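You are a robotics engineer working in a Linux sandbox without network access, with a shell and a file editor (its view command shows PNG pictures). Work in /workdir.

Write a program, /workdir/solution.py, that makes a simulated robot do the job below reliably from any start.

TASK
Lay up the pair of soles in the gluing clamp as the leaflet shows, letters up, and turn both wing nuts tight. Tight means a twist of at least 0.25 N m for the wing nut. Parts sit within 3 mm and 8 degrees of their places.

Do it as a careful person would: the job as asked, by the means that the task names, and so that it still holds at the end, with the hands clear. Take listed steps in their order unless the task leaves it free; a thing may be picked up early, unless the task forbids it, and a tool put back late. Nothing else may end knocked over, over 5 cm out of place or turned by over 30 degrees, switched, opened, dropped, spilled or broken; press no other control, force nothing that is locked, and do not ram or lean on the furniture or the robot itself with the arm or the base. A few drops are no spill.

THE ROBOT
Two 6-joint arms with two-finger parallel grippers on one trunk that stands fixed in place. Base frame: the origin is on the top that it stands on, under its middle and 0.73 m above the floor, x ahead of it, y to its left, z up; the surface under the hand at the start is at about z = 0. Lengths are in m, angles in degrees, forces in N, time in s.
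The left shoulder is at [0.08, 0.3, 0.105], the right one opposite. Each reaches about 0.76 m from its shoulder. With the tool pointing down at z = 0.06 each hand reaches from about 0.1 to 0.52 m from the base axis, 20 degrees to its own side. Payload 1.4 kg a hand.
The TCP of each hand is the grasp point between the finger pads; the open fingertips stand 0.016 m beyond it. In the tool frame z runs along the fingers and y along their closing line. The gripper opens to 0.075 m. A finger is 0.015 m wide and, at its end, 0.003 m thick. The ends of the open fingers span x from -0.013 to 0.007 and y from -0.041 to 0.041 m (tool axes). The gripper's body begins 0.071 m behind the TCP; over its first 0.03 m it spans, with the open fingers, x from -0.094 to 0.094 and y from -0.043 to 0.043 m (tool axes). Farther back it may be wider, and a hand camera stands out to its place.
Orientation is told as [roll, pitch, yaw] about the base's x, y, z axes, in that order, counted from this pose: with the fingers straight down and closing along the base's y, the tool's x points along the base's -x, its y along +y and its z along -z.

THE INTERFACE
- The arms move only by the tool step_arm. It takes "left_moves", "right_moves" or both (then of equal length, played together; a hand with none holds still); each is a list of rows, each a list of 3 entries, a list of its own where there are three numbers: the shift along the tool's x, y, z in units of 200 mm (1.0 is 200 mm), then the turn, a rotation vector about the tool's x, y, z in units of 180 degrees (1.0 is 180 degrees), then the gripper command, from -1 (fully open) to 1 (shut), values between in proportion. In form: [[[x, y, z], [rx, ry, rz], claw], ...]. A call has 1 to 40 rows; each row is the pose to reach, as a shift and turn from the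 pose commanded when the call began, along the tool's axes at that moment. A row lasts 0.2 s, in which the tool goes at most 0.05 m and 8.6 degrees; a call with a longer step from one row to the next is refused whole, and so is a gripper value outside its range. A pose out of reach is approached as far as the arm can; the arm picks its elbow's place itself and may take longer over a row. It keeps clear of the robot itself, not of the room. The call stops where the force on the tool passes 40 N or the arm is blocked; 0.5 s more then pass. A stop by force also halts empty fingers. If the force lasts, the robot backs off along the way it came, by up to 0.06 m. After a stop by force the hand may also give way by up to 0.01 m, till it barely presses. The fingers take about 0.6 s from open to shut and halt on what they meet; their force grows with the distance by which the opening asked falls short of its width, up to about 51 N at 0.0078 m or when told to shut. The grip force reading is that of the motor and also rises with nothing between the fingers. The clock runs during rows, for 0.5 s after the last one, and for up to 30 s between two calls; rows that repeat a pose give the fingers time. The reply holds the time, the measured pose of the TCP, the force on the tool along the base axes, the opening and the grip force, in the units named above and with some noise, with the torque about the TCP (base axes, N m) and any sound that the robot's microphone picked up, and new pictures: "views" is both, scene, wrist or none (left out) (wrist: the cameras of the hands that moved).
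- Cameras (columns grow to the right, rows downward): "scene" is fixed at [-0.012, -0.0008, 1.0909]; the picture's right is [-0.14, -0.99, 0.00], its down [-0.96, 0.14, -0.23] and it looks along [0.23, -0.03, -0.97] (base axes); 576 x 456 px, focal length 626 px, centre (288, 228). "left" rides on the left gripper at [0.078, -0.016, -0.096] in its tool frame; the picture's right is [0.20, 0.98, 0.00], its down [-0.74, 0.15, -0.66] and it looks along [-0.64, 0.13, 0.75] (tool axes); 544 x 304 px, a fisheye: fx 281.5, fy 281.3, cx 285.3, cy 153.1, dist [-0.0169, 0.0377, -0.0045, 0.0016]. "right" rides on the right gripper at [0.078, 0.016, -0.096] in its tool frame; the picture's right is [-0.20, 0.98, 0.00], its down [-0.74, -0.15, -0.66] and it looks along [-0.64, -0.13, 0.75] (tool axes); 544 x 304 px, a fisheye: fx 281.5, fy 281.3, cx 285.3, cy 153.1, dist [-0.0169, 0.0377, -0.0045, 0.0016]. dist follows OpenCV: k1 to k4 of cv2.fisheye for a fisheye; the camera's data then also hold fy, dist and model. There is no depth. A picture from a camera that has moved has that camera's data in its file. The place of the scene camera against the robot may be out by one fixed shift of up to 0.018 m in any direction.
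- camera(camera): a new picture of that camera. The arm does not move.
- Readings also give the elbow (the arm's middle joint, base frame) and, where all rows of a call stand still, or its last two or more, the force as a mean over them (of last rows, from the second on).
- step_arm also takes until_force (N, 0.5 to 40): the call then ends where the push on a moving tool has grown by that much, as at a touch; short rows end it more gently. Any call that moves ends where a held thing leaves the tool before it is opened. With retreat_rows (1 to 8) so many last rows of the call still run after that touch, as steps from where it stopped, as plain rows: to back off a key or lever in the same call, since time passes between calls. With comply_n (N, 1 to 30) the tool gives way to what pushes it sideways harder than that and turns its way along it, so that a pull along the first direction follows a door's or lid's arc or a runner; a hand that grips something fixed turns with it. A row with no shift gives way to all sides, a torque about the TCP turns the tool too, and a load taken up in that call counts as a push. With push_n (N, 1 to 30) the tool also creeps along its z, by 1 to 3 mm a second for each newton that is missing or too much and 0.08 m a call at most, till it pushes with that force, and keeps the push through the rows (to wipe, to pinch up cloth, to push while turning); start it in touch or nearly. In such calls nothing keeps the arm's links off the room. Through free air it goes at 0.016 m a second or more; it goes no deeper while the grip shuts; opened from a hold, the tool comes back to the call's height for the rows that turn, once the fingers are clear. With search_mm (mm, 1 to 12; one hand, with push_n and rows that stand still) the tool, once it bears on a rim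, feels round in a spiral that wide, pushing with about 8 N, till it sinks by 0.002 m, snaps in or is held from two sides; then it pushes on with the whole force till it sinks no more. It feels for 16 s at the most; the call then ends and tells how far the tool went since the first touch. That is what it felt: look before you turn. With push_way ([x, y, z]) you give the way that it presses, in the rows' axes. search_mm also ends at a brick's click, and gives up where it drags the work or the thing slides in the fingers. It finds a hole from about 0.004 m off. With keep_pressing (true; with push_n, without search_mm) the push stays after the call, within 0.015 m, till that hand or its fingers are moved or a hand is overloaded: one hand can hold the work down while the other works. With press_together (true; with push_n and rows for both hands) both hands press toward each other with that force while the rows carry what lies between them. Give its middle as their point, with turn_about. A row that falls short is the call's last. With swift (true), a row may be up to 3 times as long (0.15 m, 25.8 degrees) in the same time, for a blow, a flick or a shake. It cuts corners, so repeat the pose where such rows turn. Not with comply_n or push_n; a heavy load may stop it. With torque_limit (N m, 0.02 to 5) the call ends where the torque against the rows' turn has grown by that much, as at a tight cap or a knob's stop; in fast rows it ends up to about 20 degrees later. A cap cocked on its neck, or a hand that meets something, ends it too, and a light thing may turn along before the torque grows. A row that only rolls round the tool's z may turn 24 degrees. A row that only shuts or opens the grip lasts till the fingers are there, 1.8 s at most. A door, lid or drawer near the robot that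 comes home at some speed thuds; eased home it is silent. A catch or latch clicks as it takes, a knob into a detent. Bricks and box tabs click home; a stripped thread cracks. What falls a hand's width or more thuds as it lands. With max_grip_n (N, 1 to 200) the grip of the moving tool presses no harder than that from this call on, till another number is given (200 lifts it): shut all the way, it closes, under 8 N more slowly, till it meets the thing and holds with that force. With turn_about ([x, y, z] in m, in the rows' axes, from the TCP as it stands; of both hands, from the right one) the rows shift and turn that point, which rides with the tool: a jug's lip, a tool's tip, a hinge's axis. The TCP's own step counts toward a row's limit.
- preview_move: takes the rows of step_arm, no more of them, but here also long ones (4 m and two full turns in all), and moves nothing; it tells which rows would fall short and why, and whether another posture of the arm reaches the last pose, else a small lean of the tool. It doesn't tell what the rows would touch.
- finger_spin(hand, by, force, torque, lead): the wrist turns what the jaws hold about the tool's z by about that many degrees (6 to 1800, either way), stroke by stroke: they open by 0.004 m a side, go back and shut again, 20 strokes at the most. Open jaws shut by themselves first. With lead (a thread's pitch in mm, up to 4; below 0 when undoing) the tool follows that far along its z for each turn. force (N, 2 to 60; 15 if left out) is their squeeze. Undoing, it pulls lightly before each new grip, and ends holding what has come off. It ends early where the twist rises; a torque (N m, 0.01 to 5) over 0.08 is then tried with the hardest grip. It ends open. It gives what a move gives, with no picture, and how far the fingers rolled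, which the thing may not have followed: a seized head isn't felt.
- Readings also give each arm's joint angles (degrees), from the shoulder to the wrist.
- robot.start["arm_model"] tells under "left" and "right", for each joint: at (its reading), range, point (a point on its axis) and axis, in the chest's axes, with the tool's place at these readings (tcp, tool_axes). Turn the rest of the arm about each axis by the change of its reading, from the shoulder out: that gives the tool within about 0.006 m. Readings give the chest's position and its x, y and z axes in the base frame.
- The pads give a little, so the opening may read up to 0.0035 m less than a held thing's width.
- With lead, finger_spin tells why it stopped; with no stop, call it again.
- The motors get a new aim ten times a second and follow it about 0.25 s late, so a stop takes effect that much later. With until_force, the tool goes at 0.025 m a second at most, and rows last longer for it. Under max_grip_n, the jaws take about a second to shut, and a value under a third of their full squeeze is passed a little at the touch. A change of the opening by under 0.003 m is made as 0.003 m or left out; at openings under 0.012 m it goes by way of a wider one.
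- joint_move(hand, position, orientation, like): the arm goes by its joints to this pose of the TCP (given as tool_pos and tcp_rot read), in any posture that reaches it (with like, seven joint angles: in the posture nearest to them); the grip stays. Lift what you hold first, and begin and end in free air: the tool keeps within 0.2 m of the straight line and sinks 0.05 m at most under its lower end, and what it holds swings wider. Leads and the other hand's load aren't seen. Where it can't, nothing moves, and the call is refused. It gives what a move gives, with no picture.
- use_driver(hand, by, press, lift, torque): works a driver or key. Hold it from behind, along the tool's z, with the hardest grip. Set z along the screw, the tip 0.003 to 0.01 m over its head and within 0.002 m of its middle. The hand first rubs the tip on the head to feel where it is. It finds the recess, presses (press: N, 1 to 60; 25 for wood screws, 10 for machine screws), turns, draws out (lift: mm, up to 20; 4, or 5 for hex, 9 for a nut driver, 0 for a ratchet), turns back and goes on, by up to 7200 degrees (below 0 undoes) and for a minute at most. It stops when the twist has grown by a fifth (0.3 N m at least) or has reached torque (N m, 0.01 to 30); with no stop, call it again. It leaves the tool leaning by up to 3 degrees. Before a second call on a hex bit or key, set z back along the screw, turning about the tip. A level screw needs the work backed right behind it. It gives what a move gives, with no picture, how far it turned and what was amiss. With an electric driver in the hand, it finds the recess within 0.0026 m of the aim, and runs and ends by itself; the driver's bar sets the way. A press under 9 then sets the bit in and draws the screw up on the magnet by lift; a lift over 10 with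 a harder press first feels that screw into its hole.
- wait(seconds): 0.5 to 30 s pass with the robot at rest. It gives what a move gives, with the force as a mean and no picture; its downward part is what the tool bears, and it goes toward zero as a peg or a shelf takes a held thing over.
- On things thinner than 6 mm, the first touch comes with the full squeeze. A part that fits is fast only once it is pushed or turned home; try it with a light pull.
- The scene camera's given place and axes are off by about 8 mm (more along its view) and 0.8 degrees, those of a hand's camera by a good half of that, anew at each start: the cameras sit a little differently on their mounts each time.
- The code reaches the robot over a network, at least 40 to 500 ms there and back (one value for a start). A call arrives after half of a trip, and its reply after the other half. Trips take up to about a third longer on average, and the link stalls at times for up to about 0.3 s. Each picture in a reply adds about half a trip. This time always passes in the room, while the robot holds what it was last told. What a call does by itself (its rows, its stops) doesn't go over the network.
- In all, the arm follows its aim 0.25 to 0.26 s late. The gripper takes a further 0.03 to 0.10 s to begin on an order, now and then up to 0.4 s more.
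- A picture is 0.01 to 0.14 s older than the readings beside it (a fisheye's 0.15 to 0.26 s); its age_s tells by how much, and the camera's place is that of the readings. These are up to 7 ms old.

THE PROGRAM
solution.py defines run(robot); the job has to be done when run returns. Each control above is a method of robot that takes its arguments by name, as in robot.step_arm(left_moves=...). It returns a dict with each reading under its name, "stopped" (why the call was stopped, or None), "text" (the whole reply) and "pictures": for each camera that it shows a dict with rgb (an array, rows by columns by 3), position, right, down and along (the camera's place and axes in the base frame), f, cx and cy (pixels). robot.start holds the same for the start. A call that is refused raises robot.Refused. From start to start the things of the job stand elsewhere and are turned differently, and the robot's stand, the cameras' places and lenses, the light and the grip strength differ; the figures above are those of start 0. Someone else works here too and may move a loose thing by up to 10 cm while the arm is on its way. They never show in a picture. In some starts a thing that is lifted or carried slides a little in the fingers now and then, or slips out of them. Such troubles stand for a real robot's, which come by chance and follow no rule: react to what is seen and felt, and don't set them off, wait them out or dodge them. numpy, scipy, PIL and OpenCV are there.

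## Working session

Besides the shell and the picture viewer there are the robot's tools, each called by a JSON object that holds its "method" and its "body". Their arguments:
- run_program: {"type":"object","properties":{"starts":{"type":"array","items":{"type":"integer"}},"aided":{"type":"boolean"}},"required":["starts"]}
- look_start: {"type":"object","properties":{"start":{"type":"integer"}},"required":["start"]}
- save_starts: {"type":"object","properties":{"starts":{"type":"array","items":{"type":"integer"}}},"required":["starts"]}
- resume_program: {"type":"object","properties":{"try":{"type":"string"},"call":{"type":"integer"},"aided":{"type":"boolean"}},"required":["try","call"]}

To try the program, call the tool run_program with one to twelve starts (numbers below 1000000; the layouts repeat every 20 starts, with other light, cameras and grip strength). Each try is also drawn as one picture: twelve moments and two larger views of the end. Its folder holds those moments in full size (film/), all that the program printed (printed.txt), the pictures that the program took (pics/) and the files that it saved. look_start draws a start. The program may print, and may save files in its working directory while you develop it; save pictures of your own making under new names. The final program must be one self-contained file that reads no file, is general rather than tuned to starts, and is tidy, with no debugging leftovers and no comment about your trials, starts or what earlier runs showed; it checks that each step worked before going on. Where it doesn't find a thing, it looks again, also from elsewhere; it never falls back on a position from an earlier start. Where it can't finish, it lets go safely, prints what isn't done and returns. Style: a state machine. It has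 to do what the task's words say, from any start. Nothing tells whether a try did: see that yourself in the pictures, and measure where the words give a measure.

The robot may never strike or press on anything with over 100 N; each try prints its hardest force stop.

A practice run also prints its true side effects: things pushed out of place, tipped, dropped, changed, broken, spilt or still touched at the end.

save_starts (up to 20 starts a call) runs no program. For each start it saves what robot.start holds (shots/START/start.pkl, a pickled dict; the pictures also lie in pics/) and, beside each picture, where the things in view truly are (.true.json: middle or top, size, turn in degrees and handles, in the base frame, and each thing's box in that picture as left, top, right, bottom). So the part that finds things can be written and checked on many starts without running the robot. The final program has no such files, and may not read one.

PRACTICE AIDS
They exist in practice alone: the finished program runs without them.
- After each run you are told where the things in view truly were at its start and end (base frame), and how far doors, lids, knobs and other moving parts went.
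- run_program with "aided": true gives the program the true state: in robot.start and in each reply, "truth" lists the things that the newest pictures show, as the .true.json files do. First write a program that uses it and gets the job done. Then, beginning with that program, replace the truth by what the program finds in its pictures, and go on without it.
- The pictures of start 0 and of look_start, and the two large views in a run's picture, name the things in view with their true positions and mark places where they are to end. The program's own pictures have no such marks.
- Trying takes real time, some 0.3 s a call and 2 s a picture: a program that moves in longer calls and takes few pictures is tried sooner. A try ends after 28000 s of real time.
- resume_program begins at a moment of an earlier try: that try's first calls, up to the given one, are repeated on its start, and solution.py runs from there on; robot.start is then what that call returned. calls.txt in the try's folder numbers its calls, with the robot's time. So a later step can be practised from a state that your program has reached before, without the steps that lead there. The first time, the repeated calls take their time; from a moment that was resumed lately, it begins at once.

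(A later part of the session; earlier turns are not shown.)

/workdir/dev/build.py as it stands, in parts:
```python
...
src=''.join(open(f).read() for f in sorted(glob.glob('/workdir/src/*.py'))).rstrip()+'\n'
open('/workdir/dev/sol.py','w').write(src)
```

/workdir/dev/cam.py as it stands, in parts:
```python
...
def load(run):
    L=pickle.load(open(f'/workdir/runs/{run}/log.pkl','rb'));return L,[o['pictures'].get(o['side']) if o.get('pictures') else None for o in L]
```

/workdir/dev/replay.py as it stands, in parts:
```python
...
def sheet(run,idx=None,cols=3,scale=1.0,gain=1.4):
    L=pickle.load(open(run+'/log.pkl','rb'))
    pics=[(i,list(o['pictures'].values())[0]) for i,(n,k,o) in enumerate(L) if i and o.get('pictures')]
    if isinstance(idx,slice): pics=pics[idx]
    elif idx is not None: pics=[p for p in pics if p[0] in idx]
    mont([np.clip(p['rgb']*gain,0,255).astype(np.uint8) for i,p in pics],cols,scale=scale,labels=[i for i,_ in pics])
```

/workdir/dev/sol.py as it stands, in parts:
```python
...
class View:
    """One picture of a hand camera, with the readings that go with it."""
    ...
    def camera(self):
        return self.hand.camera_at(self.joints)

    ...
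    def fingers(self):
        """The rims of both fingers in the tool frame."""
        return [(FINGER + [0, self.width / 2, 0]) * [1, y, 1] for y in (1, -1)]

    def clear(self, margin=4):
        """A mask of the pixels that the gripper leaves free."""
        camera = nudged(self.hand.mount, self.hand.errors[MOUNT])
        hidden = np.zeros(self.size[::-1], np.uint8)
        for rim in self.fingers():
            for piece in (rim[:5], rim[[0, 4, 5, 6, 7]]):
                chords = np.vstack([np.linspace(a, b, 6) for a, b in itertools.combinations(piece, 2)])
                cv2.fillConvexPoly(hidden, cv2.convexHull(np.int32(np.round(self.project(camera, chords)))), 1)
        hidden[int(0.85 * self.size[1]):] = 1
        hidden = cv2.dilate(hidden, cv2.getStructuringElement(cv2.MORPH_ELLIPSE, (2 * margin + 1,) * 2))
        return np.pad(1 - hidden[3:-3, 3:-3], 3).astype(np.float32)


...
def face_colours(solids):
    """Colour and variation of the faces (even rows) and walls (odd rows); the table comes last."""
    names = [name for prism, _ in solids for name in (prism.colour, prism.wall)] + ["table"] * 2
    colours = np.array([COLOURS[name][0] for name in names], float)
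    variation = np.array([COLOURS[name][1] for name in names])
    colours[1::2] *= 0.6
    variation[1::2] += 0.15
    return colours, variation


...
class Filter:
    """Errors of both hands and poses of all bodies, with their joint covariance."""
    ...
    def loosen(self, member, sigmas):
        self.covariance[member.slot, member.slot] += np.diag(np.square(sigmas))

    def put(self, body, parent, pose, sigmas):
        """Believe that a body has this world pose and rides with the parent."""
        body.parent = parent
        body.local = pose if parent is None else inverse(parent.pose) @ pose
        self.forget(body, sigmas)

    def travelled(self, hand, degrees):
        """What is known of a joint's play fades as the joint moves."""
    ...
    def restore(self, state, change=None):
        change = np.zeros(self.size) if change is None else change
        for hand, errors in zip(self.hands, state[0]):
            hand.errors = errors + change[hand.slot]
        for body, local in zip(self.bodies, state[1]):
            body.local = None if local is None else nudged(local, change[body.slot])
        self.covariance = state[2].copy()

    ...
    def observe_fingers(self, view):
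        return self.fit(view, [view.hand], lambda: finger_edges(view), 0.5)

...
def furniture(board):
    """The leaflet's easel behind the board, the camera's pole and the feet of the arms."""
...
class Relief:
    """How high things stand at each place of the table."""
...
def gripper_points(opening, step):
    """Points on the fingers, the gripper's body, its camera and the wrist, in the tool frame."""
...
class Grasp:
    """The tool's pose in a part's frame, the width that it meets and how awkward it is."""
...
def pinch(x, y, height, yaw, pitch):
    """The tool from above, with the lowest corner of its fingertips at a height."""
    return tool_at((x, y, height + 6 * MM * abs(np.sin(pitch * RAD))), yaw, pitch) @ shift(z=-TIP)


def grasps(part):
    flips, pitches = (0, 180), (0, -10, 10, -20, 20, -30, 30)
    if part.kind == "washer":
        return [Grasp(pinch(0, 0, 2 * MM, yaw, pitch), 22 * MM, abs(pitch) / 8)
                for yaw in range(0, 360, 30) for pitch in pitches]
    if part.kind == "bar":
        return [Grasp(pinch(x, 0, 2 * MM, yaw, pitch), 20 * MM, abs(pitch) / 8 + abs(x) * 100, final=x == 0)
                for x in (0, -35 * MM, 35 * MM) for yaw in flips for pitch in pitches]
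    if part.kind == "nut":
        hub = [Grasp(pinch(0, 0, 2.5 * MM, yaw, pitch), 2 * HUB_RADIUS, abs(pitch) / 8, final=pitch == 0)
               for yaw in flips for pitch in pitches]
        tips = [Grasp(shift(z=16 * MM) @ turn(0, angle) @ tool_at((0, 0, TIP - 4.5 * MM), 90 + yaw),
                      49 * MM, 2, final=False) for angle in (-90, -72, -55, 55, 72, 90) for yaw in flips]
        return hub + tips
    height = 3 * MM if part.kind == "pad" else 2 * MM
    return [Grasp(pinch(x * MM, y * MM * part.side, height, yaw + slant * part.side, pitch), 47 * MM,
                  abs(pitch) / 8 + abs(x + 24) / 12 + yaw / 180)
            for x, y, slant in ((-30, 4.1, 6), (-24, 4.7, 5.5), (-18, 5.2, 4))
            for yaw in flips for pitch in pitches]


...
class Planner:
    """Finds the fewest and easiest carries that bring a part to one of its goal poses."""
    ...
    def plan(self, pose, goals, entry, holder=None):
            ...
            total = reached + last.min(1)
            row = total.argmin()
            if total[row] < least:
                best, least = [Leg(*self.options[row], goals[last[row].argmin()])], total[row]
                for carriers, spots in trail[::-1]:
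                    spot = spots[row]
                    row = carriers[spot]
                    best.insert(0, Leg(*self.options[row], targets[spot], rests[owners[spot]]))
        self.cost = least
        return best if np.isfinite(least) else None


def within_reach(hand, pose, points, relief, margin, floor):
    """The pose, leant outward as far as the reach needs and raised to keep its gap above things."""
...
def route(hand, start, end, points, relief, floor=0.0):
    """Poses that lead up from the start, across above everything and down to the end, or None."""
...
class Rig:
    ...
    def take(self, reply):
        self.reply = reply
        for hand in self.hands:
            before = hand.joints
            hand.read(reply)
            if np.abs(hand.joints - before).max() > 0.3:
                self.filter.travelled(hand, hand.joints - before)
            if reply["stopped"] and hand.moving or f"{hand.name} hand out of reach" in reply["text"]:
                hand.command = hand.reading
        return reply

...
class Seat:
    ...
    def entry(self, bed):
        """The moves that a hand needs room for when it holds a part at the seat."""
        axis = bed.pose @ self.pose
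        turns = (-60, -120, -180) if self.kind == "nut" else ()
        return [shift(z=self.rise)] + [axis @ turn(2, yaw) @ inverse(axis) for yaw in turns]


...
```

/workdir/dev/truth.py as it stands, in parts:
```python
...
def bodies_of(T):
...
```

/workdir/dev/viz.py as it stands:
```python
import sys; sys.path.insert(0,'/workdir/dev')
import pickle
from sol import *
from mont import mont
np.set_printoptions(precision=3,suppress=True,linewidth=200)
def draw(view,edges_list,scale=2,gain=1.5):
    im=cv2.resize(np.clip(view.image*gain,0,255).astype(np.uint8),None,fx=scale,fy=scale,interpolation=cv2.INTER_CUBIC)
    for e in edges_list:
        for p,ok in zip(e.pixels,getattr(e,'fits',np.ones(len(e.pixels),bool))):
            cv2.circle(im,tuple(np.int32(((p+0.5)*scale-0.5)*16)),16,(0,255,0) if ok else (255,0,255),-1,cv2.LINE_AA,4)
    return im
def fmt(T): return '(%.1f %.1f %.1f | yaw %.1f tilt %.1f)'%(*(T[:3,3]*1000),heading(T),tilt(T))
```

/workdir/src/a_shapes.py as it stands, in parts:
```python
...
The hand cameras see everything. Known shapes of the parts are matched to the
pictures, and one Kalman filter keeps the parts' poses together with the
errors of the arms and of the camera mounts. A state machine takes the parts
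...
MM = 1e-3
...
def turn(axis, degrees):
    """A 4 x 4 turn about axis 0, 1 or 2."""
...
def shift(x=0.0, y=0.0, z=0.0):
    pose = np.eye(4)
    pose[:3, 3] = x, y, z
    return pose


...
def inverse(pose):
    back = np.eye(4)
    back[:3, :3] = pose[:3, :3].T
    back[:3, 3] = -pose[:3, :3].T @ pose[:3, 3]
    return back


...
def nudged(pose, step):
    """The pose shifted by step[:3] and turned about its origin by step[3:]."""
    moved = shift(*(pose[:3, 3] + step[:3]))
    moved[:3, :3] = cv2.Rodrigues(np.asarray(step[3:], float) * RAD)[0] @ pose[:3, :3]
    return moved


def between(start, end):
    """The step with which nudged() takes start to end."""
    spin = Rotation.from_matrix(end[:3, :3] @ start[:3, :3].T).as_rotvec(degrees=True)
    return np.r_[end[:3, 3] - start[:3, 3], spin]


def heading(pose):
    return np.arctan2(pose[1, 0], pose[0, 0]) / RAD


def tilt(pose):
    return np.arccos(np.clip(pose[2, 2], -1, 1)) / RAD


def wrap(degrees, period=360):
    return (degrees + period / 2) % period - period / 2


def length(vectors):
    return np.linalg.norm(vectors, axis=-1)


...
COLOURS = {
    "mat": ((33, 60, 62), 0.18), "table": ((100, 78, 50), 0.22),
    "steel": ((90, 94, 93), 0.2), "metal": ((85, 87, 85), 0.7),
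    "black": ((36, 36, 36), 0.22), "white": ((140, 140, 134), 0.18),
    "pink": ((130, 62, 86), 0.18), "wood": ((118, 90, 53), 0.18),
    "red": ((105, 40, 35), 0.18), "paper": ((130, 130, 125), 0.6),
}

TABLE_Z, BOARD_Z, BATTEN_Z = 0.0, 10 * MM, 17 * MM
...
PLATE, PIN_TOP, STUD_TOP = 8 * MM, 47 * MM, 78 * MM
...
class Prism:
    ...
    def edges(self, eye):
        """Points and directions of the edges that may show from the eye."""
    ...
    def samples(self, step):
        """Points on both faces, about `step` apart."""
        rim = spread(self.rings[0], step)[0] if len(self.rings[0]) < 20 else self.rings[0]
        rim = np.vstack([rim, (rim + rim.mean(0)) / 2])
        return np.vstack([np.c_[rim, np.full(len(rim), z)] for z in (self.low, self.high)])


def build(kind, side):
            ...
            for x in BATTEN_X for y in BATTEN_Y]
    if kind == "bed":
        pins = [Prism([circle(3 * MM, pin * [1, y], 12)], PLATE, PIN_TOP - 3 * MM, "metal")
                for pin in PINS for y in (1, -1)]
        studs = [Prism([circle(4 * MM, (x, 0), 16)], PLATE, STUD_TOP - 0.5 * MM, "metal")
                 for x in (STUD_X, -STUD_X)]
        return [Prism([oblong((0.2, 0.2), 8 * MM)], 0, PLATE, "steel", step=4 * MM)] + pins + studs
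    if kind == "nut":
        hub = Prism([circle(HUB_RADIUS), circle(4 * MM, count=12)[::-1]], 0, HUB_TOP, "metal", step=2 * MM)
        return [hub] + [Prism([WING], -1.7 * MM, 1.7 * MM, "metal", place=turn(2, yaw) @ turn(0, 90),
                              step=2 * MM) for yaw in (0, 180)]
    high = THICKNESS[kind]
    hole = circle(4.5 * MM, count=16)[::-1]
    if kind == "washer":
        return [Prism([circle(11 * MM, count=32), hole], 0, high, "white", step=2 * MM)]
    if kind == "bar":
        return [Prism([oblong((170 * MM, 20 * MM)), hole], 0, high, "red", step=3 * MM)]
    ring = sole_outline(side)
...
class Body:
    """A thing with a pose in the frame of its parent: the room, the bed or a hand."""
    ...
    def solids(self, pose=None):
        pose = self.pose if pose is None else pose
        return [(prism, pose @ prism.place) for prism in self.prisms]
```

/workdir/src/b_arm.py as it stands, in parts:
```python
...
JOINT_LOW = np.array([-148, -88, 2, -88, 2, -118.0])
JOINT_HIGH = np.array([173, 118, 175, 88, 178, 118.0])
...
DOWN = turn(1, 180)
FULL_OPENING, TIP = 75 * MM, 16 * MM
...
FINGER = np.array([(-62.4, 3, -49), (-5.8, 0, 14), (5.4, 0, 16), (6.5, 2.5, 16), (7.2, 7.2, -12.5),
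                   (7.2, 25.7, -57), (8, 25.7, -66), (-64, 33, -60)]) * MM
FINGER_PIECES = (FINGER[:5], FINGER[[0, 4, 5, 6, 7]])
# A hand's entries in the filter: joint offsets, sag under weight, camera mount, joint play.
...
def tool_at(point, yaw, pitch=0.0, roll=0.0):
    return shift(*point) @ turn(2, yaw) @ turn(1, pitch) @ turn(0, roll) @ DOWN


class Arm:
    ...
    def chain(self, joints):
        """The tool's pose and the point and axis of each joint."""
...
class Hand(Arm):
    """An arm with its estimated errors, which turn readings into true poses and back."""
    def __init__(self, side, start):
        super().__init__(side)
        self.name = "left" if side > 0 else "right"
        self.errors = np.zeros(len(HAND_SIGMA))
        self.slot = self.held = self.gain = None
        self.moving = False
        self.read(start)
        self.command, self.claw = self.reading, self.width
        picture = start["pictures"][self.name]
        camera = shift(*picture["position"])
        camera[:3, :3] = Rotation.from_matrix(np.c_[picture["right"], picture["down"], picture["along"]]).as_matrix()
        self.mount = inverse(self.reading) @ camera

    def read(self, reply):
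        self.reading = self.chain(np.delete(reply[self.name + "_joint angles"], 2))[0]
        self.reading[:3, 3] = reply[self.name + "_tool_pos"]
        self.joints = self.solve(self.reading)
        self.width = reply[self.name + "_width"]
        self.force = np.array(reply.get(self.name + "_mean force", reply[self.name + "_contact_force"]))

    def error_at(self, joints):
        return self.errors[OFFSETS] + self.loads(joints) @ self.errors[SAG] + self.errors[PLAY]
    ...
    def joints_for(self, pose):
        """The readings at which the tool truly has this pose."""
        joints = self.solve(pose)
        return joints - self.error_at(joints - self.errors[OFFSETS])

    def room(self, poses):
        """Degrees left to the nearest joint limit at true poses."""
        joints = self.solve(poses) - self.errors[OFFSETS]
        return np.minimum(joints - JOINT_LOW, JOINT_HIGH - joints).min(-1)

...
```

```bash
cd /workdir && python3 - <<'E'
s=open('src/a_shapes.py').read()
s=s.replace('''        rim = np.vstack([rim, (rim + rim.mean(0)) / 2])
        return np.vstack([np.c_[rim, np.full(len(rim), z)] for z in (self.low, self.high)])''','''        inner = np.vstack([rim.mean(0) + scale * (rim - rim.mean(0)) for scale in (1, 0.75, 0.45)])
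        return np.vstack([np.c_[inner, np.full(len(inner), self.low)], np.c_[rim, np.full(len(rim), self.high)]])''')
s=s.replace('''"red": ((105, 40, 35), 0.18), "paper": ((130, 130, 125), 0.6),''','''"red": ((105, 40, 35), 0.18), "paper": ((130, 130, 125), 0.6),
    "zinc": ((82, 85, 84), 0.35), "mirror": ((38, 58, 60), 0.3),''')
s=s.replace('''HUB_TOP, "metal", step=2 * MM)''','''HUB_TOP, "zinc", step=2 * MM)''').replace('''1.7 * MM, "metal", place''','''1.7 * MM, "zinc", place''')
open('src/a_shapes.py','w').write(s)
s=open('src/c_vision.py').read()
s=s.replace('''    names = [name for prism, _ in solids for name in (prism.colour, prism.wall)] + ["table"] * 2
    colours = np.array([COLOURS[name][0] for name in names], float)
    variation = np.array([COLOURS[name][1] for name in names])
    colours[1::2] *= 0.6
    variation[1::2] += 0.15
    return colours, variation''','''    looks = []
    for prism, pose in solids:
        if prism.colour == "zinc":
            looks += [COLOURS["zinc"], COLOURS["mirror"]][::1 if abs(pose[2, 2]) > 0.7 else -1]
        else:
            colour, variation = COLOURS[prism.wall]
            looks += [COLOURS[prism.colour], (np.multiply(colour, 0.6), variation + 0.15)]
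    colours, variation = zip(*looks, COLOURS["table"], COLOURS["table"])
    return np.array(colours, float), np.array(variation)''')
s=s.replace("for piece in (rim[:5], rim[[0, 4, 5, 6, 7]]):","for piece in (rim[corners] for corners in FINGER_PIECES):")
open('src/c_vision.py','w').write(s)
s=open('src/b_arm.py').read()
s=s.replace("FINGER_PIECES = (FINGER[:5], FINGER[[0, 4, 5, 6, 7]])","FINGER_PIECES = ([0, 1, 2, 3, 4], [0, 4, 5, 6, 7])")
s=s.replace('''        self.moving = False
        self.read(start)
        self.command, self.claw = self.reading, self.width
''','''        self.read(start)
        self.claw = self.width
''')
s=s.replace('''        self.force = np.array(reply.get(self.name + "_mean force", reply[self.name + "_contact_force"]))
''','''        self.force = np.array(reply.get(self.name + "_mean force", reply[self.name + "_contact_force"]))
        self.torque = np.array(reply[self.name + "_torque"])
''')
open('src/b_arm.py','w').write(s)
s=open('src/e_plan.py').read()
s=s.replace("for a, b in itertools.combinations(piece, 2)])\n    first","for a, b in itertools.combinations(FINGER[piece], 2)])\n    first")
s=s.replace('''        return hub + tips
''','''        ends = [Grasp(shift(z=6.5 * MM) @ turn(0, angle) @ pinch(0, 0, -6 * MM, yaw, pitch) @ shift(x=2 * MM),
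                      13 * MM, 2 + abs(pitch) / 8, final=False)
                for angle in (-90, 90) for yaw in flips for pitch in (0, -15, 15)]
        return hub + tips + ends
''')
s=s.replace("for angle in (-90, -72, -55, 55, 72, 90) for yaw in flips]","for angle in (-90, -55, 55, 90) for yaw in flips]")
s=s.replace("        self.cost = least\n","")
open('src/e_plan.py','w').write(s)
E
cat > src/f_rig.py <<'E'
# ---------------------------------------------------------------- motion

def line(start, end, stride, swing):
    """Poses from start (left out) to end in even steps."""
    step = between(start, end)
    count = int(max(1, np.ceil(length(step[:3]) / stride), np.ceil(length(step[3:]) / swing)))
    return [nudged(start, step * (k + 1) / count) for k in range(count)]


def above(pose, height):
    return shift(z=height) @ pose


class Rig:
    """Moves the hands to true poses and keeps the filter up with the readings."""

    def __init__(self, robot, hands, estimate):
        self.robot, self.hands, self.filter = robot, hands, estimate
        self.stopped = None

    def play(self, hand, steps, **options):
        """One call of rows, given as poses in the tool's frame. Tells whether it ran to its end."""
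        claw = float(np.clip(1 - 2 * hand.claw / FULL_OPENING, -1, 1))
        steps = [between(np.eye(4), step) for step in steps]
        rows = [[(step[:3] / 0.2).tolist(), (step[3:] / 180).tolist(), claw] for step in steps]
        reply = self.robot.step_arm(**{hand.name + "_moves": rows}, **options)
        for each in self.hands:
            before = each.joints
            each.read(reply)
            if np.abs(each.joints - before).max() > 0.3:
                self.filter.travelled(each, each.joints - before)
        self.stopped = reply["stopped"]
        return not self.stopped

    def move(self, hand, poses, stride=0.03, swing=8.0, **options):
        """Lead the tool through true poses."""
        aims = [hand.reading]
        for pose in poses:
            joints = np.clip(hand.joints_for(pose), JOINT_LOW + 0.5, JOINT_HIGH - 0.5)
            aims += line(aims[-1], hand.chain(joints)[0], stride, swing)
        aims.append(aims[-1])
        return all(self.play(hand, [inverse(aims[first]) @ aim for aim in aims[first + 1:first + 41]], **options)
                   for first in range(0, len(aims) - 1, 40))

    def settle(self, hand, pose, tolerance=0.7 * MM):
        """Work the tool onto a pose against the friction of the joints."""
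        for _ in range(3):
            error = between(hand.pose, pose)
            if length(error[:3]) < tolerance and length(error[3:]) < 0.6:
                break
            self.move(hand, [pose], stride=5 * MM)

    def press(self, hand, force, rows, **options):
        """Let the tool creep straight down till it pushes with a force."""
        return self.play(hand, [np.eye(4)] * rows, push_n=force, push_way=(-hand.pose[2, :3]).tolist(), **options)

    def jaws(self, hand, opening, force=200):
        hand.claw = min(opening, FULL_OPENING)
        self.play(hand, [np.eye(4)] * 2, max_grip_n=force)

    def look(self, hand):
        return View(hand, self.robot.camera(camera=hand.name)["pictures"][hand.name])


E
cat >> src/g_job.py <<'E'
def doubt(across, up, lean, yaw):
    """Standard deviations of a pose, from millimetres and degrees."""
    return np.array([across * MM, across * MM, up * MM, lean, lean, yaw])


def note(*words):
    print(*words, flush=True)


class Job:
    """The state machine. Each state is a method that returns the next state."""

    SQUEEZE, TRIES = 30, 14

    def __init__(self, robot):
        self.hands = [Hand(1, robot.start), Hand(-1, robot.start)]
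        self.bed, self.board, self.seats = Body("bed", "bed"), Body("board", "board"), seats()
        self.parts = [Body(seat.name if seat.side else seat.kind, seat.kind, seat.side) for seat in self.seats]
        self.filter = Filter(self.hands, [self.bed, self.board] + self.parts)
        self.rig = Rig(robot, self.hands, self.filter)
        self.seat = self.part = self.leg = None
        self.tries = 0

    def run(self):
        state = self.survey
        while state is not None:
            state = state()

    # ------------------------------------------------------------ getting about

    def shape(self, hand):
        """Points of the gripper and of what it holds, in the tool frame."""
        points = gripper_points(hand.width, 10 * MM)
        return points if hand.held is None else np.vstack([points, carry(hand.held.local, hand.held.points)])

    def relief(self):
        return Relief(self.filter.solids([hand.held for hand in self.hands]))

    def go(self, hand, pose, floor=0.0):
        """Take a hand over everything to a pose, with the other hand out of the way."""
        other = self.hands[hand is self.hands[0]]
        if other.side * other.pose[1, 3] < 0.4 and other.side * pose[1, 3] > other.side * other.pose[1, 3] - 0.5:
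            self.park(other)
        poses = route(hand, hand.pose, pose, self.shape(hand), self.relief(), floor)
        return poses is not None and self.rig.move(hand, poses)

    def park(self, hand):
        pose = tool_at((0.26, 0.47 * hand.side, 0.14), 0)
        poses = route(hand, hand.pose, pose, self.shape(hand), self.relief(), BOARD_Z + STUD_TOP + 10 * MM)
        self.rig.move(hand, poses or [above(hand.pose, 0.05), pose])

    def hover(self, hand, pose, height):
        """A pose within reach at a height over another."""
        raised = within_reach(hand, above(pose, height), self.shape(hand), self.relief(), 4 * MM, 0)
        return above(pose, height) if raised is None else raised

    # ------------------------------------------------------------ looking

    def look(self, hand):
        """A new picture, with the hand's errors brought up to date from the clamp and the board."""
        view = self.rig.look(hand)
        self.filter.loosen(self.bed, doubt(0.1, 0, 0, 0.04))
        laid = [seat.part for seat in self.seats if seat.part is not None and seat.part.kind != "nut"]
        view.anchored = self.filter.observe(view, [self.bed] + laid[-6:] + [self.board], 0.45)
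        return view

    def measure(self, view, body, *doubts):
        """Fit a body to a view, with ever wider doubt about it till it fits well."""
        start, best = self.filter.state(), (0.0, None)
        for sigmas in doubts:
            self.filter.restore(start)
            self.filter.loosen(body, sigmas)
            share = self.filter.observe(view, [body], 0.45)
            if share > best[0] + 0.05:
                best = share, self.filter.state()
            if share > 0.78:
                break
        self.filter.restore(best[1] if best[0] >= 0.45 else start)
        return best[0] >= 0.45

    def measure_resting(self, view, part):
        lean = 6 if part.kind == "nut" and tilt(part.pose) > 30 else 0.2
        return self.measure(view, part, doubt(2, 0.2, lean, 3), doubt(6, 0.3, lean, 6), doubt(5, 3, 4 + lean, 6))

    def measure_held(self, view, part):
        return self.measure(view, part, np.array([0.7 * MM, 0.3 * MM, 0.2 * MM, 0.3, 0.7, 0.7]),
                            np.array([4 * MM, 0.7 * MM, 1.5 * MM, 1.5, 6, 3]))

    # ------------------------------------------------------------ states

    def survey(self):
        raise NotImplementedError

    def choose(self):
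        """Take up the leaflet's next step."""
        self.seat = next((seat for seat in self.seats if seat.part is None), None)
        if self.seat is None:
            return self.retighten
        laid = [seat.part for seat in self.seats]
        free = [part for part in self.parts if (part.kind, part.side) == (self.seat.kind, self.seat.side)
                and part not in laid]
        goal = (self.bed.pose @ self.seat.pose)[:3, 3]
        self.part = min(free, key=lambda part: np.inf if part.local is None else length(part.pose[:3, 3] - goal))
        self.tries = 0
        note("Step:", self.seat.name)
        return self.plan

    def plan(self):
        """Decide on the next carry of the part."""
        self.tries += 1
        if self.tries > self.TRIES:
            return self.give_up
        if self.part.local is None:
            return self.search
        planner = Planner(self.hands, self.filter, self.board, self.part)
        holder = None
        if self.part.parent in self.hands:
            hand, grasp = self.part.parent, self.leg.grasp
            holder = hand, Grasp(inverse(self.part.local), grasp.width, 0, grasp.final and self.leg.final)
        legs = planner.plan(self.part.pose, self.seat.goals(self.bed), self.seat.entry(self.bed), holder)
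        if legs is None:
            note("No way found to carry the", self.part.name)
            return self.give_up if holder else self.search
        self.leg = legs[0]
        return self.carry if holder else self.approach

    def approach(self):
        """Bring the open hand over the part and find the part exactly."""
        hand, grasp, part = self.leg.hand, self.leg.grasp, self.part
        planned = part.pose
        hand.claw = grasp.opening + 12 * MM
        if not self.go(hand, self.hover(hand, planned @ grasp.pose, 0.055), self.floor(hand, planned)):
            return self.plan
        if not self.measure_resting(self.look(hand), part):
            return self.search
        change = between(planned, part.pose)
        if length(change[:3]) > 8 * MM or length(change[3:]) > 7:
            return self.plan
        return self.grip

    def floor(self, hand, pose):
        """Long ways lead over the height of the studs, wherever the clamp may have been put meanwhile."""
        return BOARD_Z + STUD_TOP + 10 * MM if length((hand.pose - pose)[:2, 3]) > 0.1 else 0.0

    def grip(self):
        """Close on the part, lift it and see how it sits in the fingers."""
        hand, grasp, part, rig = self.leg.hand, self.leg.grasp, self.part, self.rig
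        top = carry(part.pose, part.points)[:, 2].max()
        hand.claw = grasp.opening
        tool = part.pose @ grasp.pose
        rig.move(hand, [above(tool, min(top - carry(tool, (0, 0, TIP))[2] + 7 * MM, Planner.LIFT))], stride=0.012)
        if not self.measure_resting(self.look(hand), part):
            return self.search
        tool = part.pose @ grasp.pose
        rig.move(hand, [above(tool, 5 * MM)], stride=5 * MM)
        rig.move(hand, [tool], stride=3 * MM)
        rig.settle(hand, tool, 1.0 * MM)
        if length((hand.pose - tool)[:3, 3]) < 3 * MM:
            rig.jaws(hand, 0, self.SQUEEZE)
        if not -4.5 * MM < hand.width - grasp.width < 3 * MM:
            note("The fingers did not close well on the", part.name)
            rig.jaws(hand, grasp.opening)
            rig.move(hand, [above(hand.pose, Planner.LIFT)], stride=0.01)
            return self.plan
        seated = inverse(hand.pose) @ part.pose
        seated[1, 3] += (inverse(grasp.pose) - seated)[1, 3]
        self.filter.put(part, hand, hand.pose @ seated, np.array([MM, 0.6 * MM, 0.6 * MM, 0.7, 1.5, 1.5]))
        hand.held = part
        rig.move(hand, [above(hand.pose, Planner.LIFT)], stride=6 * MM)
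        if self.holding():
            self.measure_held(rig.look(hand), part)
        return self.carry

    def holding(self):
        return self.leg.hand.width > self.leg.grasp.width - 6 * MM

    def target(self, height=0.0):
        """The tool's pose that holds the part at a height over where it is to be let go."""
        goal = self.leg.target
        if self.leg.final:
            goals = self.seat.goals(self.bed)
            goal = goals[np.einsum("nij,ij->n", goals[:, :3, :3], goal[:3, :3]).argmax()]
        return above(goal, height) @ inverse(self.part.local)

    def carry(self):
        """Take the part over its place and line it up there."""
        hand, rise = self.leg.hand, self.seat.rise if self.leg.final else 8 * MM
        if not self.holding():
            return self.dropped
        if min(hand.room(self.target()), hand.room(self.target(rise))) < 0.8:
            return self.plan
        arrived = self.go(hand, self.hover(hand, self.target(), rise + 8 * MM))
        for height in (4 * MM, 0):
            if not self.holding():
                return self.dropped
            if not arrived:
                return self.plan
            view = self.look(hand)
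            if self.leg.final and view.anchored < 0.45:
                return self.search
            self.measure_held(view, self.part)
            arrived = self.rig.move(hand, [self.target(rise + height)], stride=5 * MM)
        return self.insert if self.leg.final else self.set_down

    def lower(self, start, end, stage):
        """Lower the held part in stages; tells whether nothing held it up."""
        hand = self.leg.hand
        for height in np.linspace(start, end, int(np.ceil((start - end) / stage)) + 1)[1:]:
            self.rig.move(hand, [self.target(height)], stride=3 * MM)
            if (hand.pose - self.target(height))[2, 3] > 3 * MM or not self.holding():
                return False
        return True

    def set_down(self):
        """Put the part down on the board, to be taken anew."""
        self.lower(8 * MM, -0.5 * MM, 5 * MM)
        if not self.holding():
            return self.dropped
        self.let_go(None, self.leg.rest, 0.045)
        return self.plan

    def let_go(self, parent, pose, height):
        hand = self.leg.hand
        self.rig.jaws(hand, hand.width + 10 * MM)
        self.filter.put(self.part, parent, pose, doubt(1.5, 0.4, 0.3, 1.5))
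        hand.held = None
        self.rig.move(hand, [above(hand.pose, Planner.LIFT), self.hover(hand, hand.pose, height)], stride=8 * MM)

    def insert(self):
        """Lower the part between the pins or onto the stud."""
        hand, seat, part, rig = self.leg.hand, self.seat, self.part, self.rig
        rig.move(hand, [self.target(seat.rise - 2.5 * MM)], stride=3 * MM)
        entered = self.lower(seat.rise - 2.5 * MM, max(seat.rise - 11 * MM, -MM), 9 * MM)
        if not entered and not seat.side and self.holding():
            rig.press(hand, 8, 4, search_mm=4)
        if entered or not seat.side:
            self.lower((hand.pose - self.target())[2, 3], -1.5 * MM, 12 * MM)
        if not self.holding():
            return self.dropped
        self.measure_held(self.look(hand), part)
        if not self.sits(inverse(self.bed.pose) @ part.pose, 2.5 * MM):
            note("The", part.name, "did not go down into its place")
            rig.move(hand, [above(hand.pose, (self.target(seat.rise) - hand.pose)[2, 3])], stride=5 * MM)
            return self.plan
        if part.kind == "nut":
            return self.run_down
        self.let_go(self.bed, self.bed.pose @ seat.pose @ turn(2, heading(inverse(self.bed.pose @ seat.pose) @ part.pose)),
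                    max(seat.rise, 0.045))
        return self.check

    def sits(self, pose, allowance):
        """Whether a pose in the bed's frame is that of the current seat."""
        error = inverse(self.seat.pose) @ pose
        period = {"bar": 180, "washer": 1, "nut": 1}.get(self.seat.kind, 360)
        heights = carry(error, self.part.points)[:, 2] - self.part.points[:, 2]
        return (length(error[:2, 3]) < allowance and np.abs(heights).max() < allowance + MM
                and abs(wrap(heading(error), period)) < 4)

    def check(self):
        """See that the part lies in its place."""
        if not self.measure_resting(self.look(self.leg.hand), self.part):
            return self.search
        if not self.sits(self.part.local, 2.5 * MM):
            note("The", self.part.name, "lies out of place")
            return self.plan
        self.seat.part = self.part
        return self.choose

    def dropped(self):
        note("The", self.part.name, "slipped out of the fingers")
        self.leg.hand.held = self.part.parent = self.part.local = None
        return self.search

    def search(self):
        return self.give_up

    def run_down(self):
        return None

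    def retighten(self):
        return None

    def give_up(self):
        note("Not done:", ", ".join(seat.name for seat in self.seats if seat.part is None))


def run(robot):
    Job(robot).run()
E
cat > dev/xp.py <<'E'
import sys; sys.path.insert(0,'/workdir/dev')
from truth import *
import sol,time,traceback
LOG=[];FITS=[]
def tprint(*a): print('   [%d]'%len(LOG),*a,flush=True)
class Rec:
    def __init__(s,r): s.r=r; s.start=r.start; s.Refused=r.Refused; LOG.append(('start',{},r.start));s.truth={}
    def __getattr__(s,n):
        def f(**k):
            o=getattr(s.r,n)(**k);LOG.append((n,k,o))
            if o.get('stopped'): tprint('STOP',o['stopped'])
            elif 'out of reach' in o['text'] or 'would meet' in o['text']: tprint('TEXT',o['text'].split('\n')[-1])
            if 'sound' in o: tprint('SOUND',o['sound'])
            return o
        return f
def snapshot(job):
    F=job.filter
    return dict(errors=[h.errors.copy() for h in job.hands],joints=[h.joints.copy() for h in job.hands],width=[h.width for h in job.hands],gain=[h.gain for h in job.hands],cov=F.covariance.astype(np.float32),
      bodies=[(None if b.parent is None else 'bed' if b.parent is job.bed else b.parent.name,None if b.local is None else b.local.copy()) for b in F.bodies],
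      seats=[None if s.part is None else job.parts.index(s.part) for s in job.seats])
def instrument(job):
    F=job.filter;obs=F.observe
    def observe(view,bodies,needed=.5):
        snap=snapshot(job);b=bodies[0];p0=b.pose;c0=view.camera;view.edges=None
        q=obs(view,bodies,needed);d=between(inverse(c0)@p0,inverse(view.camera)@b.pose)
        FITS.append(dict(call=len(LOG)-1,hand=view.hand.name,bodies=[F.bodies.index(x) for x in bodies],q=q,before=snap,after=snapshot(job)))
        t='%s q%.2f n%d d%.1fmm %.1fdeg'%(b.name,q,0 if view.edges is None else len(view.edges.points),length(d[:3])*1e3,length(d[3:]))
        if b is not job.bed:
            t+=' '+fmt(b.pose)
            if job.seat and b.parent is not None: t+=' seat'+fmt(inverse(job.bed.pose@job.seat.pose)@b.pose)
        tprint(' fit',t);return q
    F.observe=observe
    def run(state=None):
        state=state or job.survey;t0=time.time()
        while state is not None:
            name=state.__name__;state=state()
            if name=='plan' and job.leg and state.__name__ in('approach','carry'):
                l=job.leg;tprint('leg',l.hand.name,'final' if l.final else 'relay','grasp',fmt(l.grasp.pose@DOWN),'to',fmt(l.target))
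            elif name=='grip': tprint('grip width %.1f'%(job.leg.hand.width*1e3))
            elif name not in('approach','choose','carry'): tprint(name,'->',state and state.__name__)
        tprint('wall %.0fs'%(time.time()-t0))
    job.run=run
def save():
    for n,k,o in LOG:
        if 'pictures' in o and n=='start': o['pictures'].pop('scene',None)
    pickle.dump(LOG,open('log.pkl','wb'));pickle.dump(FITS,open('fits.pkl','wb'))
def aided_survey(job,truth):
    B=bodies_of(truth);free=list(job.filter.bodies);F=job.filter
    for b,p in B:
        m=[x for x in free if (x.kind,x.side)==(b.kind,b.side)][0];free.remove(m)
        F.put(m,None,p,doubt(1,.2,.05,.5) if m in(job.bed,job.board) else doubt(3,.3,.2,2))
    F.furniture=furniture(job.board)
    for h in job.hands:
        for x,y,yaw,pitch in ((.39,.30,0,-8),(.24,.32,0,0),(.24,.14,-20,0),(.38,.14,-20,-15),(.26,.10,-90,0))+(((.24,.48,10,0),(.38,.46,10,-12)) if h.side<0 else ()):
            T=tool_at((x,y*h.side,.135),yaw*h.side,pitch)
            job.go(h,job.hover(h,T,0));v=job.look(h);F.observe_fingers(v)
    return job.choose
def main(robot,patch=None):
    r=Rec(robot);job=Job(r);instrument(job)
    try:
        if patch: patch(job,r)
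        job.run()
    except Exception: traceback.print_exc()
    finally: save()
E
cat > solution.py <<'E'
import sys; sys.path.insert(0,'/workdir/dev')
from xp import *
def patch(job,r):
    def survey(): return aided_survey(job,r.start['truth'])
    job.survey=survey
def run(robot): main(robot,patch)
E
python3 dev/build.py && cd dev && python3 tplan.py 2>&1 | cut -c1-150
```

```text
0 out:L0 out:R0 mid:R0 mid:L0 foo:L0 foo:R10 pad:L0 pad:R0 bar:L10 bar:R0 was:L0 was:R0 nut:L40R0 nut:R0R40R0 11s
1 out:L0 out:R0 mid:R0 mid:L30 foo:L0 foo:R0 pad:L0 pad:R0 bar:R20 bar:R0 was:R0 was:L10 nut:R10R0 nut:NONE 9s
2 out:L0 out:R0 mid:R0 mid:L30 foo:L0 foo:R0 pad:L0 pad:R10R0 bar:R20 bar:R0 was:R0 was:R0 nut:L0L40R0 nut:R0 6s
3 out:L0 out:R0 mid:R0 mid:L0R0 foo:L0 foo:R10 pad:L0 pad:R0 bar:L10 bar:R0 was:R0 was:R0 nut:L0L40R0 nut:R0R40R0 10s
4 out:L0 out:R0 mid:R0 mid:L30 foo:L0 foo:R0 pad:L0 pad:R10R0 bar:R20 bar:R0 was:R0 was:R0 nut:R10R0 nut:R0 6s
5 out:L0 out:R0 mid:R0 mid:L30 foo:L0 foo:R0 pad:L0 pad:R10R0 bar:R20 bar:R0 was:R0 was:L10 nut:R10R0 nut:R0R40R0 9s
6 out:L0 out:R0 mid:R0 mid:L0R0 foo:L0 foo:R10 pad:L0 pad:R0 bar:L10 bar:R0 was:L10 was:R0 nut:L0R0 nut:R0R40R0 9s
7 out:L0 out:R0 mid:R0 mid:L30 foo:L0 foo:R0 pad:L0 pad:R10R0 bar:R20 bar:R0 was:R0 was:R0 nut:L40R0 nut:R0 6s
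8 out:L0 out:R0 mid:R0 mid:L30 foo:L0 foo:R0 pad:L0 pad:R0 bar:R20 bar:R0 was:R0 was:R0 nut:R10R0 nut:R40R0 8s
9 out:R0 out:R0 mid:R0 mid:L0L20 foo:R20 foo:R0 pad:L10 pad:R10R0 bar:R20 bar:R0 was:R0 was:R0 nut:R10R0 nut:R0 7s
10 out:L0 out:R0 mid:R0 mid:L30 foo:L0 foo:R0 pad:L0 pad:R0 bar:R20 bar:R0 was:R0 was:R0 nut:L40R0 nut:R0R40R0 8s
11 out:L0 out:R0 mid:R0 mid:L30 foo:L0 foo:R0 pad:L0 pad:R0 bar:R20 bar:R0 was:R10 was:R0 nut:R10R0 nut:R0R40R0 9s
12 out:R0 out:R0 mid:R0 mid:L0R0 foo:R10 foo:R0 pad:L0 pad:R0 bar:R10 bar:R0 was:R0 was:R0 nut:L0R40R0 nut:R0 6s
13 out:L0 out:R0 mid:R0 mid:L10 foo:L0 foo:R0 pad:L0 pad:R10R0 bar:L20 bar:R0 was:R0 was:R0 nut:L0R0 nut:R0 6s
14 out:L0 out:R0 mid:R0 mid:L0 foo:L0 foo:R0 pad:L0 pad:R0 bar:L10 bar:R0 was:L0 was:L0 nut:L0L40R0 nut:R0 5s
15 out:L10 out:R0L0 mid:R20 mid:L0 foo:L10 foo:R0L0 pad:L10R0 pad:R10 bar:R20 bar:R0 was:R0 was:R0 nut:L40R0 nut:R40R0 11s
16 out:L0 out:R0 mid:R0 mid:L30 foo:L0 foo:R0 pad:L0 pad:R0 bar:R20 bar:R0 was:R0 was:L10 nut:R0R40R0 nut:R0R40R0 8s
17 out:L0 out:R0 mid:R0 mid:L0R0 foo:L0 foo:R10 pad:L0 pad:R0 bar:L10 bar:R0 was:R0 was:R0 nut:L0R0 nut:R0 6s
18 out:L0 out:R0 mid:R0 mid:L30 foo:L0 foo:R0 pad:L0 pad:R0 bar:R20 bar:R0 was:R0 was:R0 nut:NONE nut:R0R40R0 8s
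19 out:L0 out:R0 mid:R0 mid:L20 foo:L0 foo:R0 pad:L0 pad:R0 bar:R20 bar:R0 was:R0 was:R0 nut:L40R0 nut:R0R40R0 9s
```

{"method": "run_program", "body": {"starts": [4], "aided": true}}

```text
start 4: the program ran to its end; ended at 281 s after 167 calls; force stops 0; side effects: none; picture: runs/009_start4/film.png
truly, at the start (base frame, m): steel clamp bed middle [0.293, -0.116, 0.049], turned -90.0 degrees; black left outsole middle [0.291, 0.058, 0.021], turned -3.0 degrees; white left midsole middle [0.291, -0.292, 0.022], turned 2.0 degrees; pink left footbed middle [0.291, 0.156, 0.021], turned -2.0 degrees; left wooden pressure pad middle [0.452, 0.212, 0.019], turned 90.0 degrees; black right outsole middle [0.291, -0.485, 0.021], turned 3.0 degrees; white right midsole middle [0.291, 0.257, 0.022], turned -2.0 degrees; pink right footbed middle [0.291, -0.387, 0.021], turned 2.0 degrees; right wooden pressure pad middle [0.48, -0.447, 0.019], turned 136.0 degrees; red clamp bar middle [0.48, -0.011, 0.015], turned -90.0 degrees; white nylon washer middle [0.416, -0.294, 0.014], turned -126.0 degrees; red clamp bar middle [0.48, -0.221, 0.015], turned -90.0 degrees; white nylon washer middle [0.419, -0.1, 0.014], turned 26.0 degrees; wing nut middle [0.431, 0.004, 0.022], turned -90.0 degrees; wing nut middle [0.431, -0.236, 0.022], turned -90.0 degrees; teal work board middle [0.343, -0.116, 0.009], turned -90.0 degrees
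truly, at the end (base frame, m): steel clamp bed middle [0.293, -0.116, 0.049], turned -90.0 degrees; black left outsole middle [0.298, 0.08, 0.021], turned -12.0 degrees; white left midsole middle [0.291, -0.292, 0.022], turned 2.0 degrees; pink left footbed middle [0.291, 0.156, 0.021], turned -2.0 degrees; left wooden pressure pad middle [0.452, 0.212, 0.019], turned 90.0 degrees; black right outsole middle [0.291, -0.485, 0.021], turned 3.0 degrees; white right midsole middle [0.291, 0.257, 0.022], turned -2.0 degrees; pink right footbed middle [0.291, -0.387, 0.021], turned 2.0 degrees; right wooden pressure pad middle [0.48, -0.447, 0.019], turned 136.0 degrees; red clamp bar middle [0.48, -0.011, 0.015], turned -90.0 degrees; white nylon washer middle [0.416, -0.294, 0.014], turned -126.0 degrees; red clamp bar middle [0.48, -0.221, 0.015], turned -90.0 degrees; white nylon washer middle [0.419, -0.1, 0.014], turned 26.0 degrees; wing nut middle [0.431, 0.004, 0.022], turned -90.0 degrees; wing nut middle [0.431, -0.236, 0.022], turned -90.0 degrees; teal work board middle [0.343, -0.116, 0.009], turned -90.0 degrees
   [117] leg right final grasp (-24.0 4.7 18.0 | yaw 5.5 tilt 0.0) to (291.7 -66.2 18.7 | yaw -0.9 tilt 0.1)
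   [119]  fit bed q0.85 n371 d0.8mm 0.2deg
   [119]  fit left outsole q0.97 n62 d1.8mm 0.7deg (296.7 71.6 16.8 | yaw -9.2 tilt 0.6)
   [121]  fit bed q0.80 n309 d0.6mm 0.2deg
   [121]  fit left outsole q0.93 n56 d0.4mm 0.1deg (296.9 71.3 16.7 | yaw -9.3 tilt 0.6)
The fingers did not close well on the left outsole
   [129] grip width 59.3
   [129] leg right final grasp (-24.0 4.7 18.0 | yaw 5.5 tilt 0.0) to (291.6 -66.2 18.7 | yaw -0.9 tilt 0.1)
   [131]  fit bed q0.86 n373 d0.7mm 0.1deg
   [131]  fit left outsole q0.97 n62 d0.7mm 0.4deg (296.8 72.0 16.8 | yaw -9.8 tilt 0.5)
   [133]  fit bed q0.78 n301 d0.8mm 0.2deg
   [133]  fit left outsole q0.98 n54 d0.1mm 0.0deg (296.8 72.0 16.7 | yaw -9.8 tilt 0.5)
The fingers did not close well on the left outsole
   [138] grip width 59.3
   [138] leg right final grasp (-24.0 4.7 18.0 | yaw 5.5 tilt 0.0) to (291.5 -66.1 18.7 | yaw -0.9 tilt 0.1)
   [140]  fit bed q0.86 n372 d1.3mm 0.2deg
   [140]  fit left outsole q0.97 n62 d2.0mm 0.7deg (297.4 73.9 16.8 | yaw -10.5 tilt 0.6)
   [142]  fit bed q0.77 n289 d1.4mm 0.2deg
   [142]  fit left outsole q0.93 n54 d0.3mm 0.1deg (297.2 74.1 16.8 | yaw -10.5 tilt 0.6)
The fingers did not close well on the left outsole
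   [147] grip width 59.3
   [147] leg right final grasp (-24.0 4.7 18.0 | yaw 5.5 tilt 0.0) to (291.4 -66.2 18.8 | yaw -1.0 tilt 0.1)
   [149]  fit bed q0.88 n363 d0.5mm 0.1deg
   [149]  fit left outsole q0.97 n62 d1.4mm 0.6deg (297.9 75.3 16.9 | yaw -11.1 tilt 0.6)
   [151]  fit bed q0.77 n282 d0.5mm 0.2deg
   [151]  fit left outsole q0.90 n62 d0.4mm 0.1deg (298.1 75.4 16.8 | yaw -11.1 tilt 0.5)
The fingers did not close well on the left outsole
   [156] grip width 59.5
   [156] leg right final grasp (-24.0 4.7 18.0 | yaw 5.5 tilt 0.0) to (291.4 -66.2 18.8 | yaw -1.0 tilt 0.1)
   [158]  fit bed q0.88 n362 d0.3mm 0.2deg
   [158]  fit left outsole q0.95 n61 d1.6mm 0.9deg (298.4 77.0 16.9 | yaw -12.0 tilt 0.6)
   [160]  fit bed q0.78 n279 d0.7mm 0.1deg
   [160]  fit left outsole q0.89 n56 d0.2mm 0.1deg (298.2 77.1 16.9 | yaw -12.0 tilt 0.5)
The fingers did not close well on the left outsole
   [168] grip width 59.2
   [168] plan -> give_up
Not done: left outsole, right outsole, left midsole, right midsole, left footbed, right footbed, left pad, right pad, toe bar, heel bar, toe washer, heel washer, toe nut, heel nut
   [168] give_up -> None
   [168] wall 190s
```

```bash
cd /workdir && head -52 runs/009_start4/printed.txt | cut -c1-170; cd dev; python3 -c "
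from replay import *
L=pickle.load(open('../runs/009_start4/log.pkl','rb'))
print([ (i,n, o.get('left_width'),o.get('left_grip_force'),o.get('left_contact_force')) for i,(n,k,o) in enumerate(L) if 27<i<40])
sheet('../runs/009_start4',slice(11,17),cols=3)"
```

```text
   [3]  fit bed q0.68 n44 d29.7mm 3.3deg
   [5]  fit bed q0.89 n101 d4.4mm 1.0deg
   [8]  fit bed q0.76 n286 d8.3mm 0.5deg
   [10]  fit bed q0.84 n200 d3.4mm 0.5deg
   [12]  fit bed q0.84 n238 d2.4mm 0.2deg
   [15]  fit bed q0.95 n109 d14.5mm 2.9deg
   [17]  fit bed q0.74 n253 d4.9mm 0.4deg
   [19]  fit bed q0.81 n269 d6.9mm 0.7deg
   [21]  fit bed q0.81 n139 d2.0mm 0.4deg
   [23]  fit bed q0.74 n235 d4.6mm 0.5deg
   [25]  fit bed q0.47 n74 d3.1mm 0.3deg
   [27]  fit bed q0.91 n34 d4.0mm 0.5deg
   [27] survey -> choose
Step: left outsole
   [27] leg right final grasp (-24.0 4.7 18.0 | yaw 5.5 tilt 0.0) to (294.0 -66.2 18.3 | yaw -0.9 tilt 0.1)
   [29]  fit bed q0.88 n352 d5.1mm 1.0deg
   [29]  fit left outsole q0.97 n62 d3.2mm 1.0deg (292.9 55.6 17.1 | yaw -3.9 tilt 0.0)
   [31]  fit bed q0.84 n292 d1.5mm 0.2deg
   [31]  fit left outsole q0.94 n54 d0.1mm 0.0deg (292.9 55.7 17.0 | yaw -3.9 tilt 0.1)
The fingers did not close well on the left outsole
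   [36] grip width 59.2
   [36] leg right final grasp (-24.0 4.7 18.0 | yaw 5.5 tilt 0.0) to (293.3 -66.4 18.4 | yaw -0.9 tilt 0.1)
   [38]  fit bed q0.88 n353 d1.8mm 0.3deg
   [38]  fit left outsole q0.98 n62 d0.9mm 0.6deg (292.5 56.5 17.0 | yaw -4.5 tilt 0.1)
   [40]  fit bed q0.80 n284 d0.9mm 0.2deg
   [40]  fit left outsole q0.93 n57 d0.4mm 0.0deg (292.5 56.8 16.9 | yaw -4.5 tilt 0.2)
The fingers did not close well on the left outsole
   [46] grip width 59.3
   [46] leg right final grasp (-24.0 4.7 18.0 | yaw 5.5 tilt 0.0) to (293.2 -66.4 18.4 | yaw -0.8 tilt 0.1)
   [48]  fit bed q0.87 n359 d0.5mm 0.2deg
   [48]  fit left outsole q0.98 n62 d2.2mm 0.4deg (293.7 58.6 17.0 | yaw -4.9 tilt 0.2)
   [50]  fit bed q0.80 n282 d1.1mm 0.1deg
   [50]  fit left outsole q0.96 n57 d0.3mm 0.1deg (293.8 58.9 16.9 | yaw -4.8 tilt 0.2)
The fingers did not close well on the left outsole
   [56] grip width 58.5
   [56] leg right final grasp (-24.0 4.7 18.0 | yaw 5.5 tilt 0.0) to (293.1 -66.3 18.5 | yaw -0.9 tilt 0.1)
   [58]  fit bed q0.86 n363 d0.5mm 0.2deg
   [58]  fit left outsole q0.98 n62 d2.0mm 0.9deg (293.9 60.8 16.9 | yaw -5.6 tilt 0.3)
   [60]  fit bed q0.77 n281 d2.4mm 0.3deg
   [60]  fit left outsole q0.97 n62 d0.5mm 0.2deg (293.8 61.2 16.9 | yaw -5.5 tilt 0.3)
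The fingers did not close well on the left outsole
   [66] grip width 59.3
   [66] leg right final grasp (-24.0 4.7 18.0 | yaw 5.5 tilt 0.0) to (293.0 -66.3 18.5 | yaw -0.9 tilt 0.1)
   [68]  fit bed q0.86 n365 d0.7mm 0.2deg
   [68]  fit left outsole q0.98 n62 d1.4mm 0.4deg (294.1 62.5 16.9 | yaw -5.9 tilt 0.4)
   [70]  fit bed q0.77 n295 d0.8mm 0.1deg
   [70]  fit left outsole q0.96 n55 d0.7mm 0.2deg (294.6 62.9 16.9 | yaw -6.1 tilt 0.4)
The fingers did not close well on the left outsole
   [76] grip width 59.2
   [76] leg right final grasp (-24.0 4.7 18.0 | yaw 5.5 tilt 0.0) to (293.0 -66.3 18.5 | yaw -0.9 tilt 0.1)
   [78]  fit bed q0.86 n365 d0.8mm 0.2deg
   [78]  fit left outsole q0.98 n62 d1.3mm 0.7deg (294.5 64.1 16.9 | yaw -6.8 tilt 0.4)
[(28, 'camera', None, None, None), (29, 'step_arm', 0.075, 0.1, [0.1, 0.0, -0.1]), (30, 'camera', None, None, None), (31, 'step_arm', 0.075, 0.0, [-0.6, 0.5, -0.6]), (32, 'step_arm', 0.075, 0.1, [-0.9, -0.7, -0.1]), (33, 'step_arm', 0.075, 0.0, [-0.6, 0.3, 0.7]), (34, 'step_arm', 0.075, 0.1, [-0.3, -0.5, -0.1]), (35, 'step_arm', 0.075, 0.0, [-1.5, -0.3, -0.7]), (36, 'step_arm', 0.075, 0.2, [-0.4, 1.2, 0.5]), (37, 'camera', None, None, None), (38, 'step_arm', 0.075, 0.0, [-0.4, 0.9, 0.2]), (39, 'camera', None, None, None)]
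```

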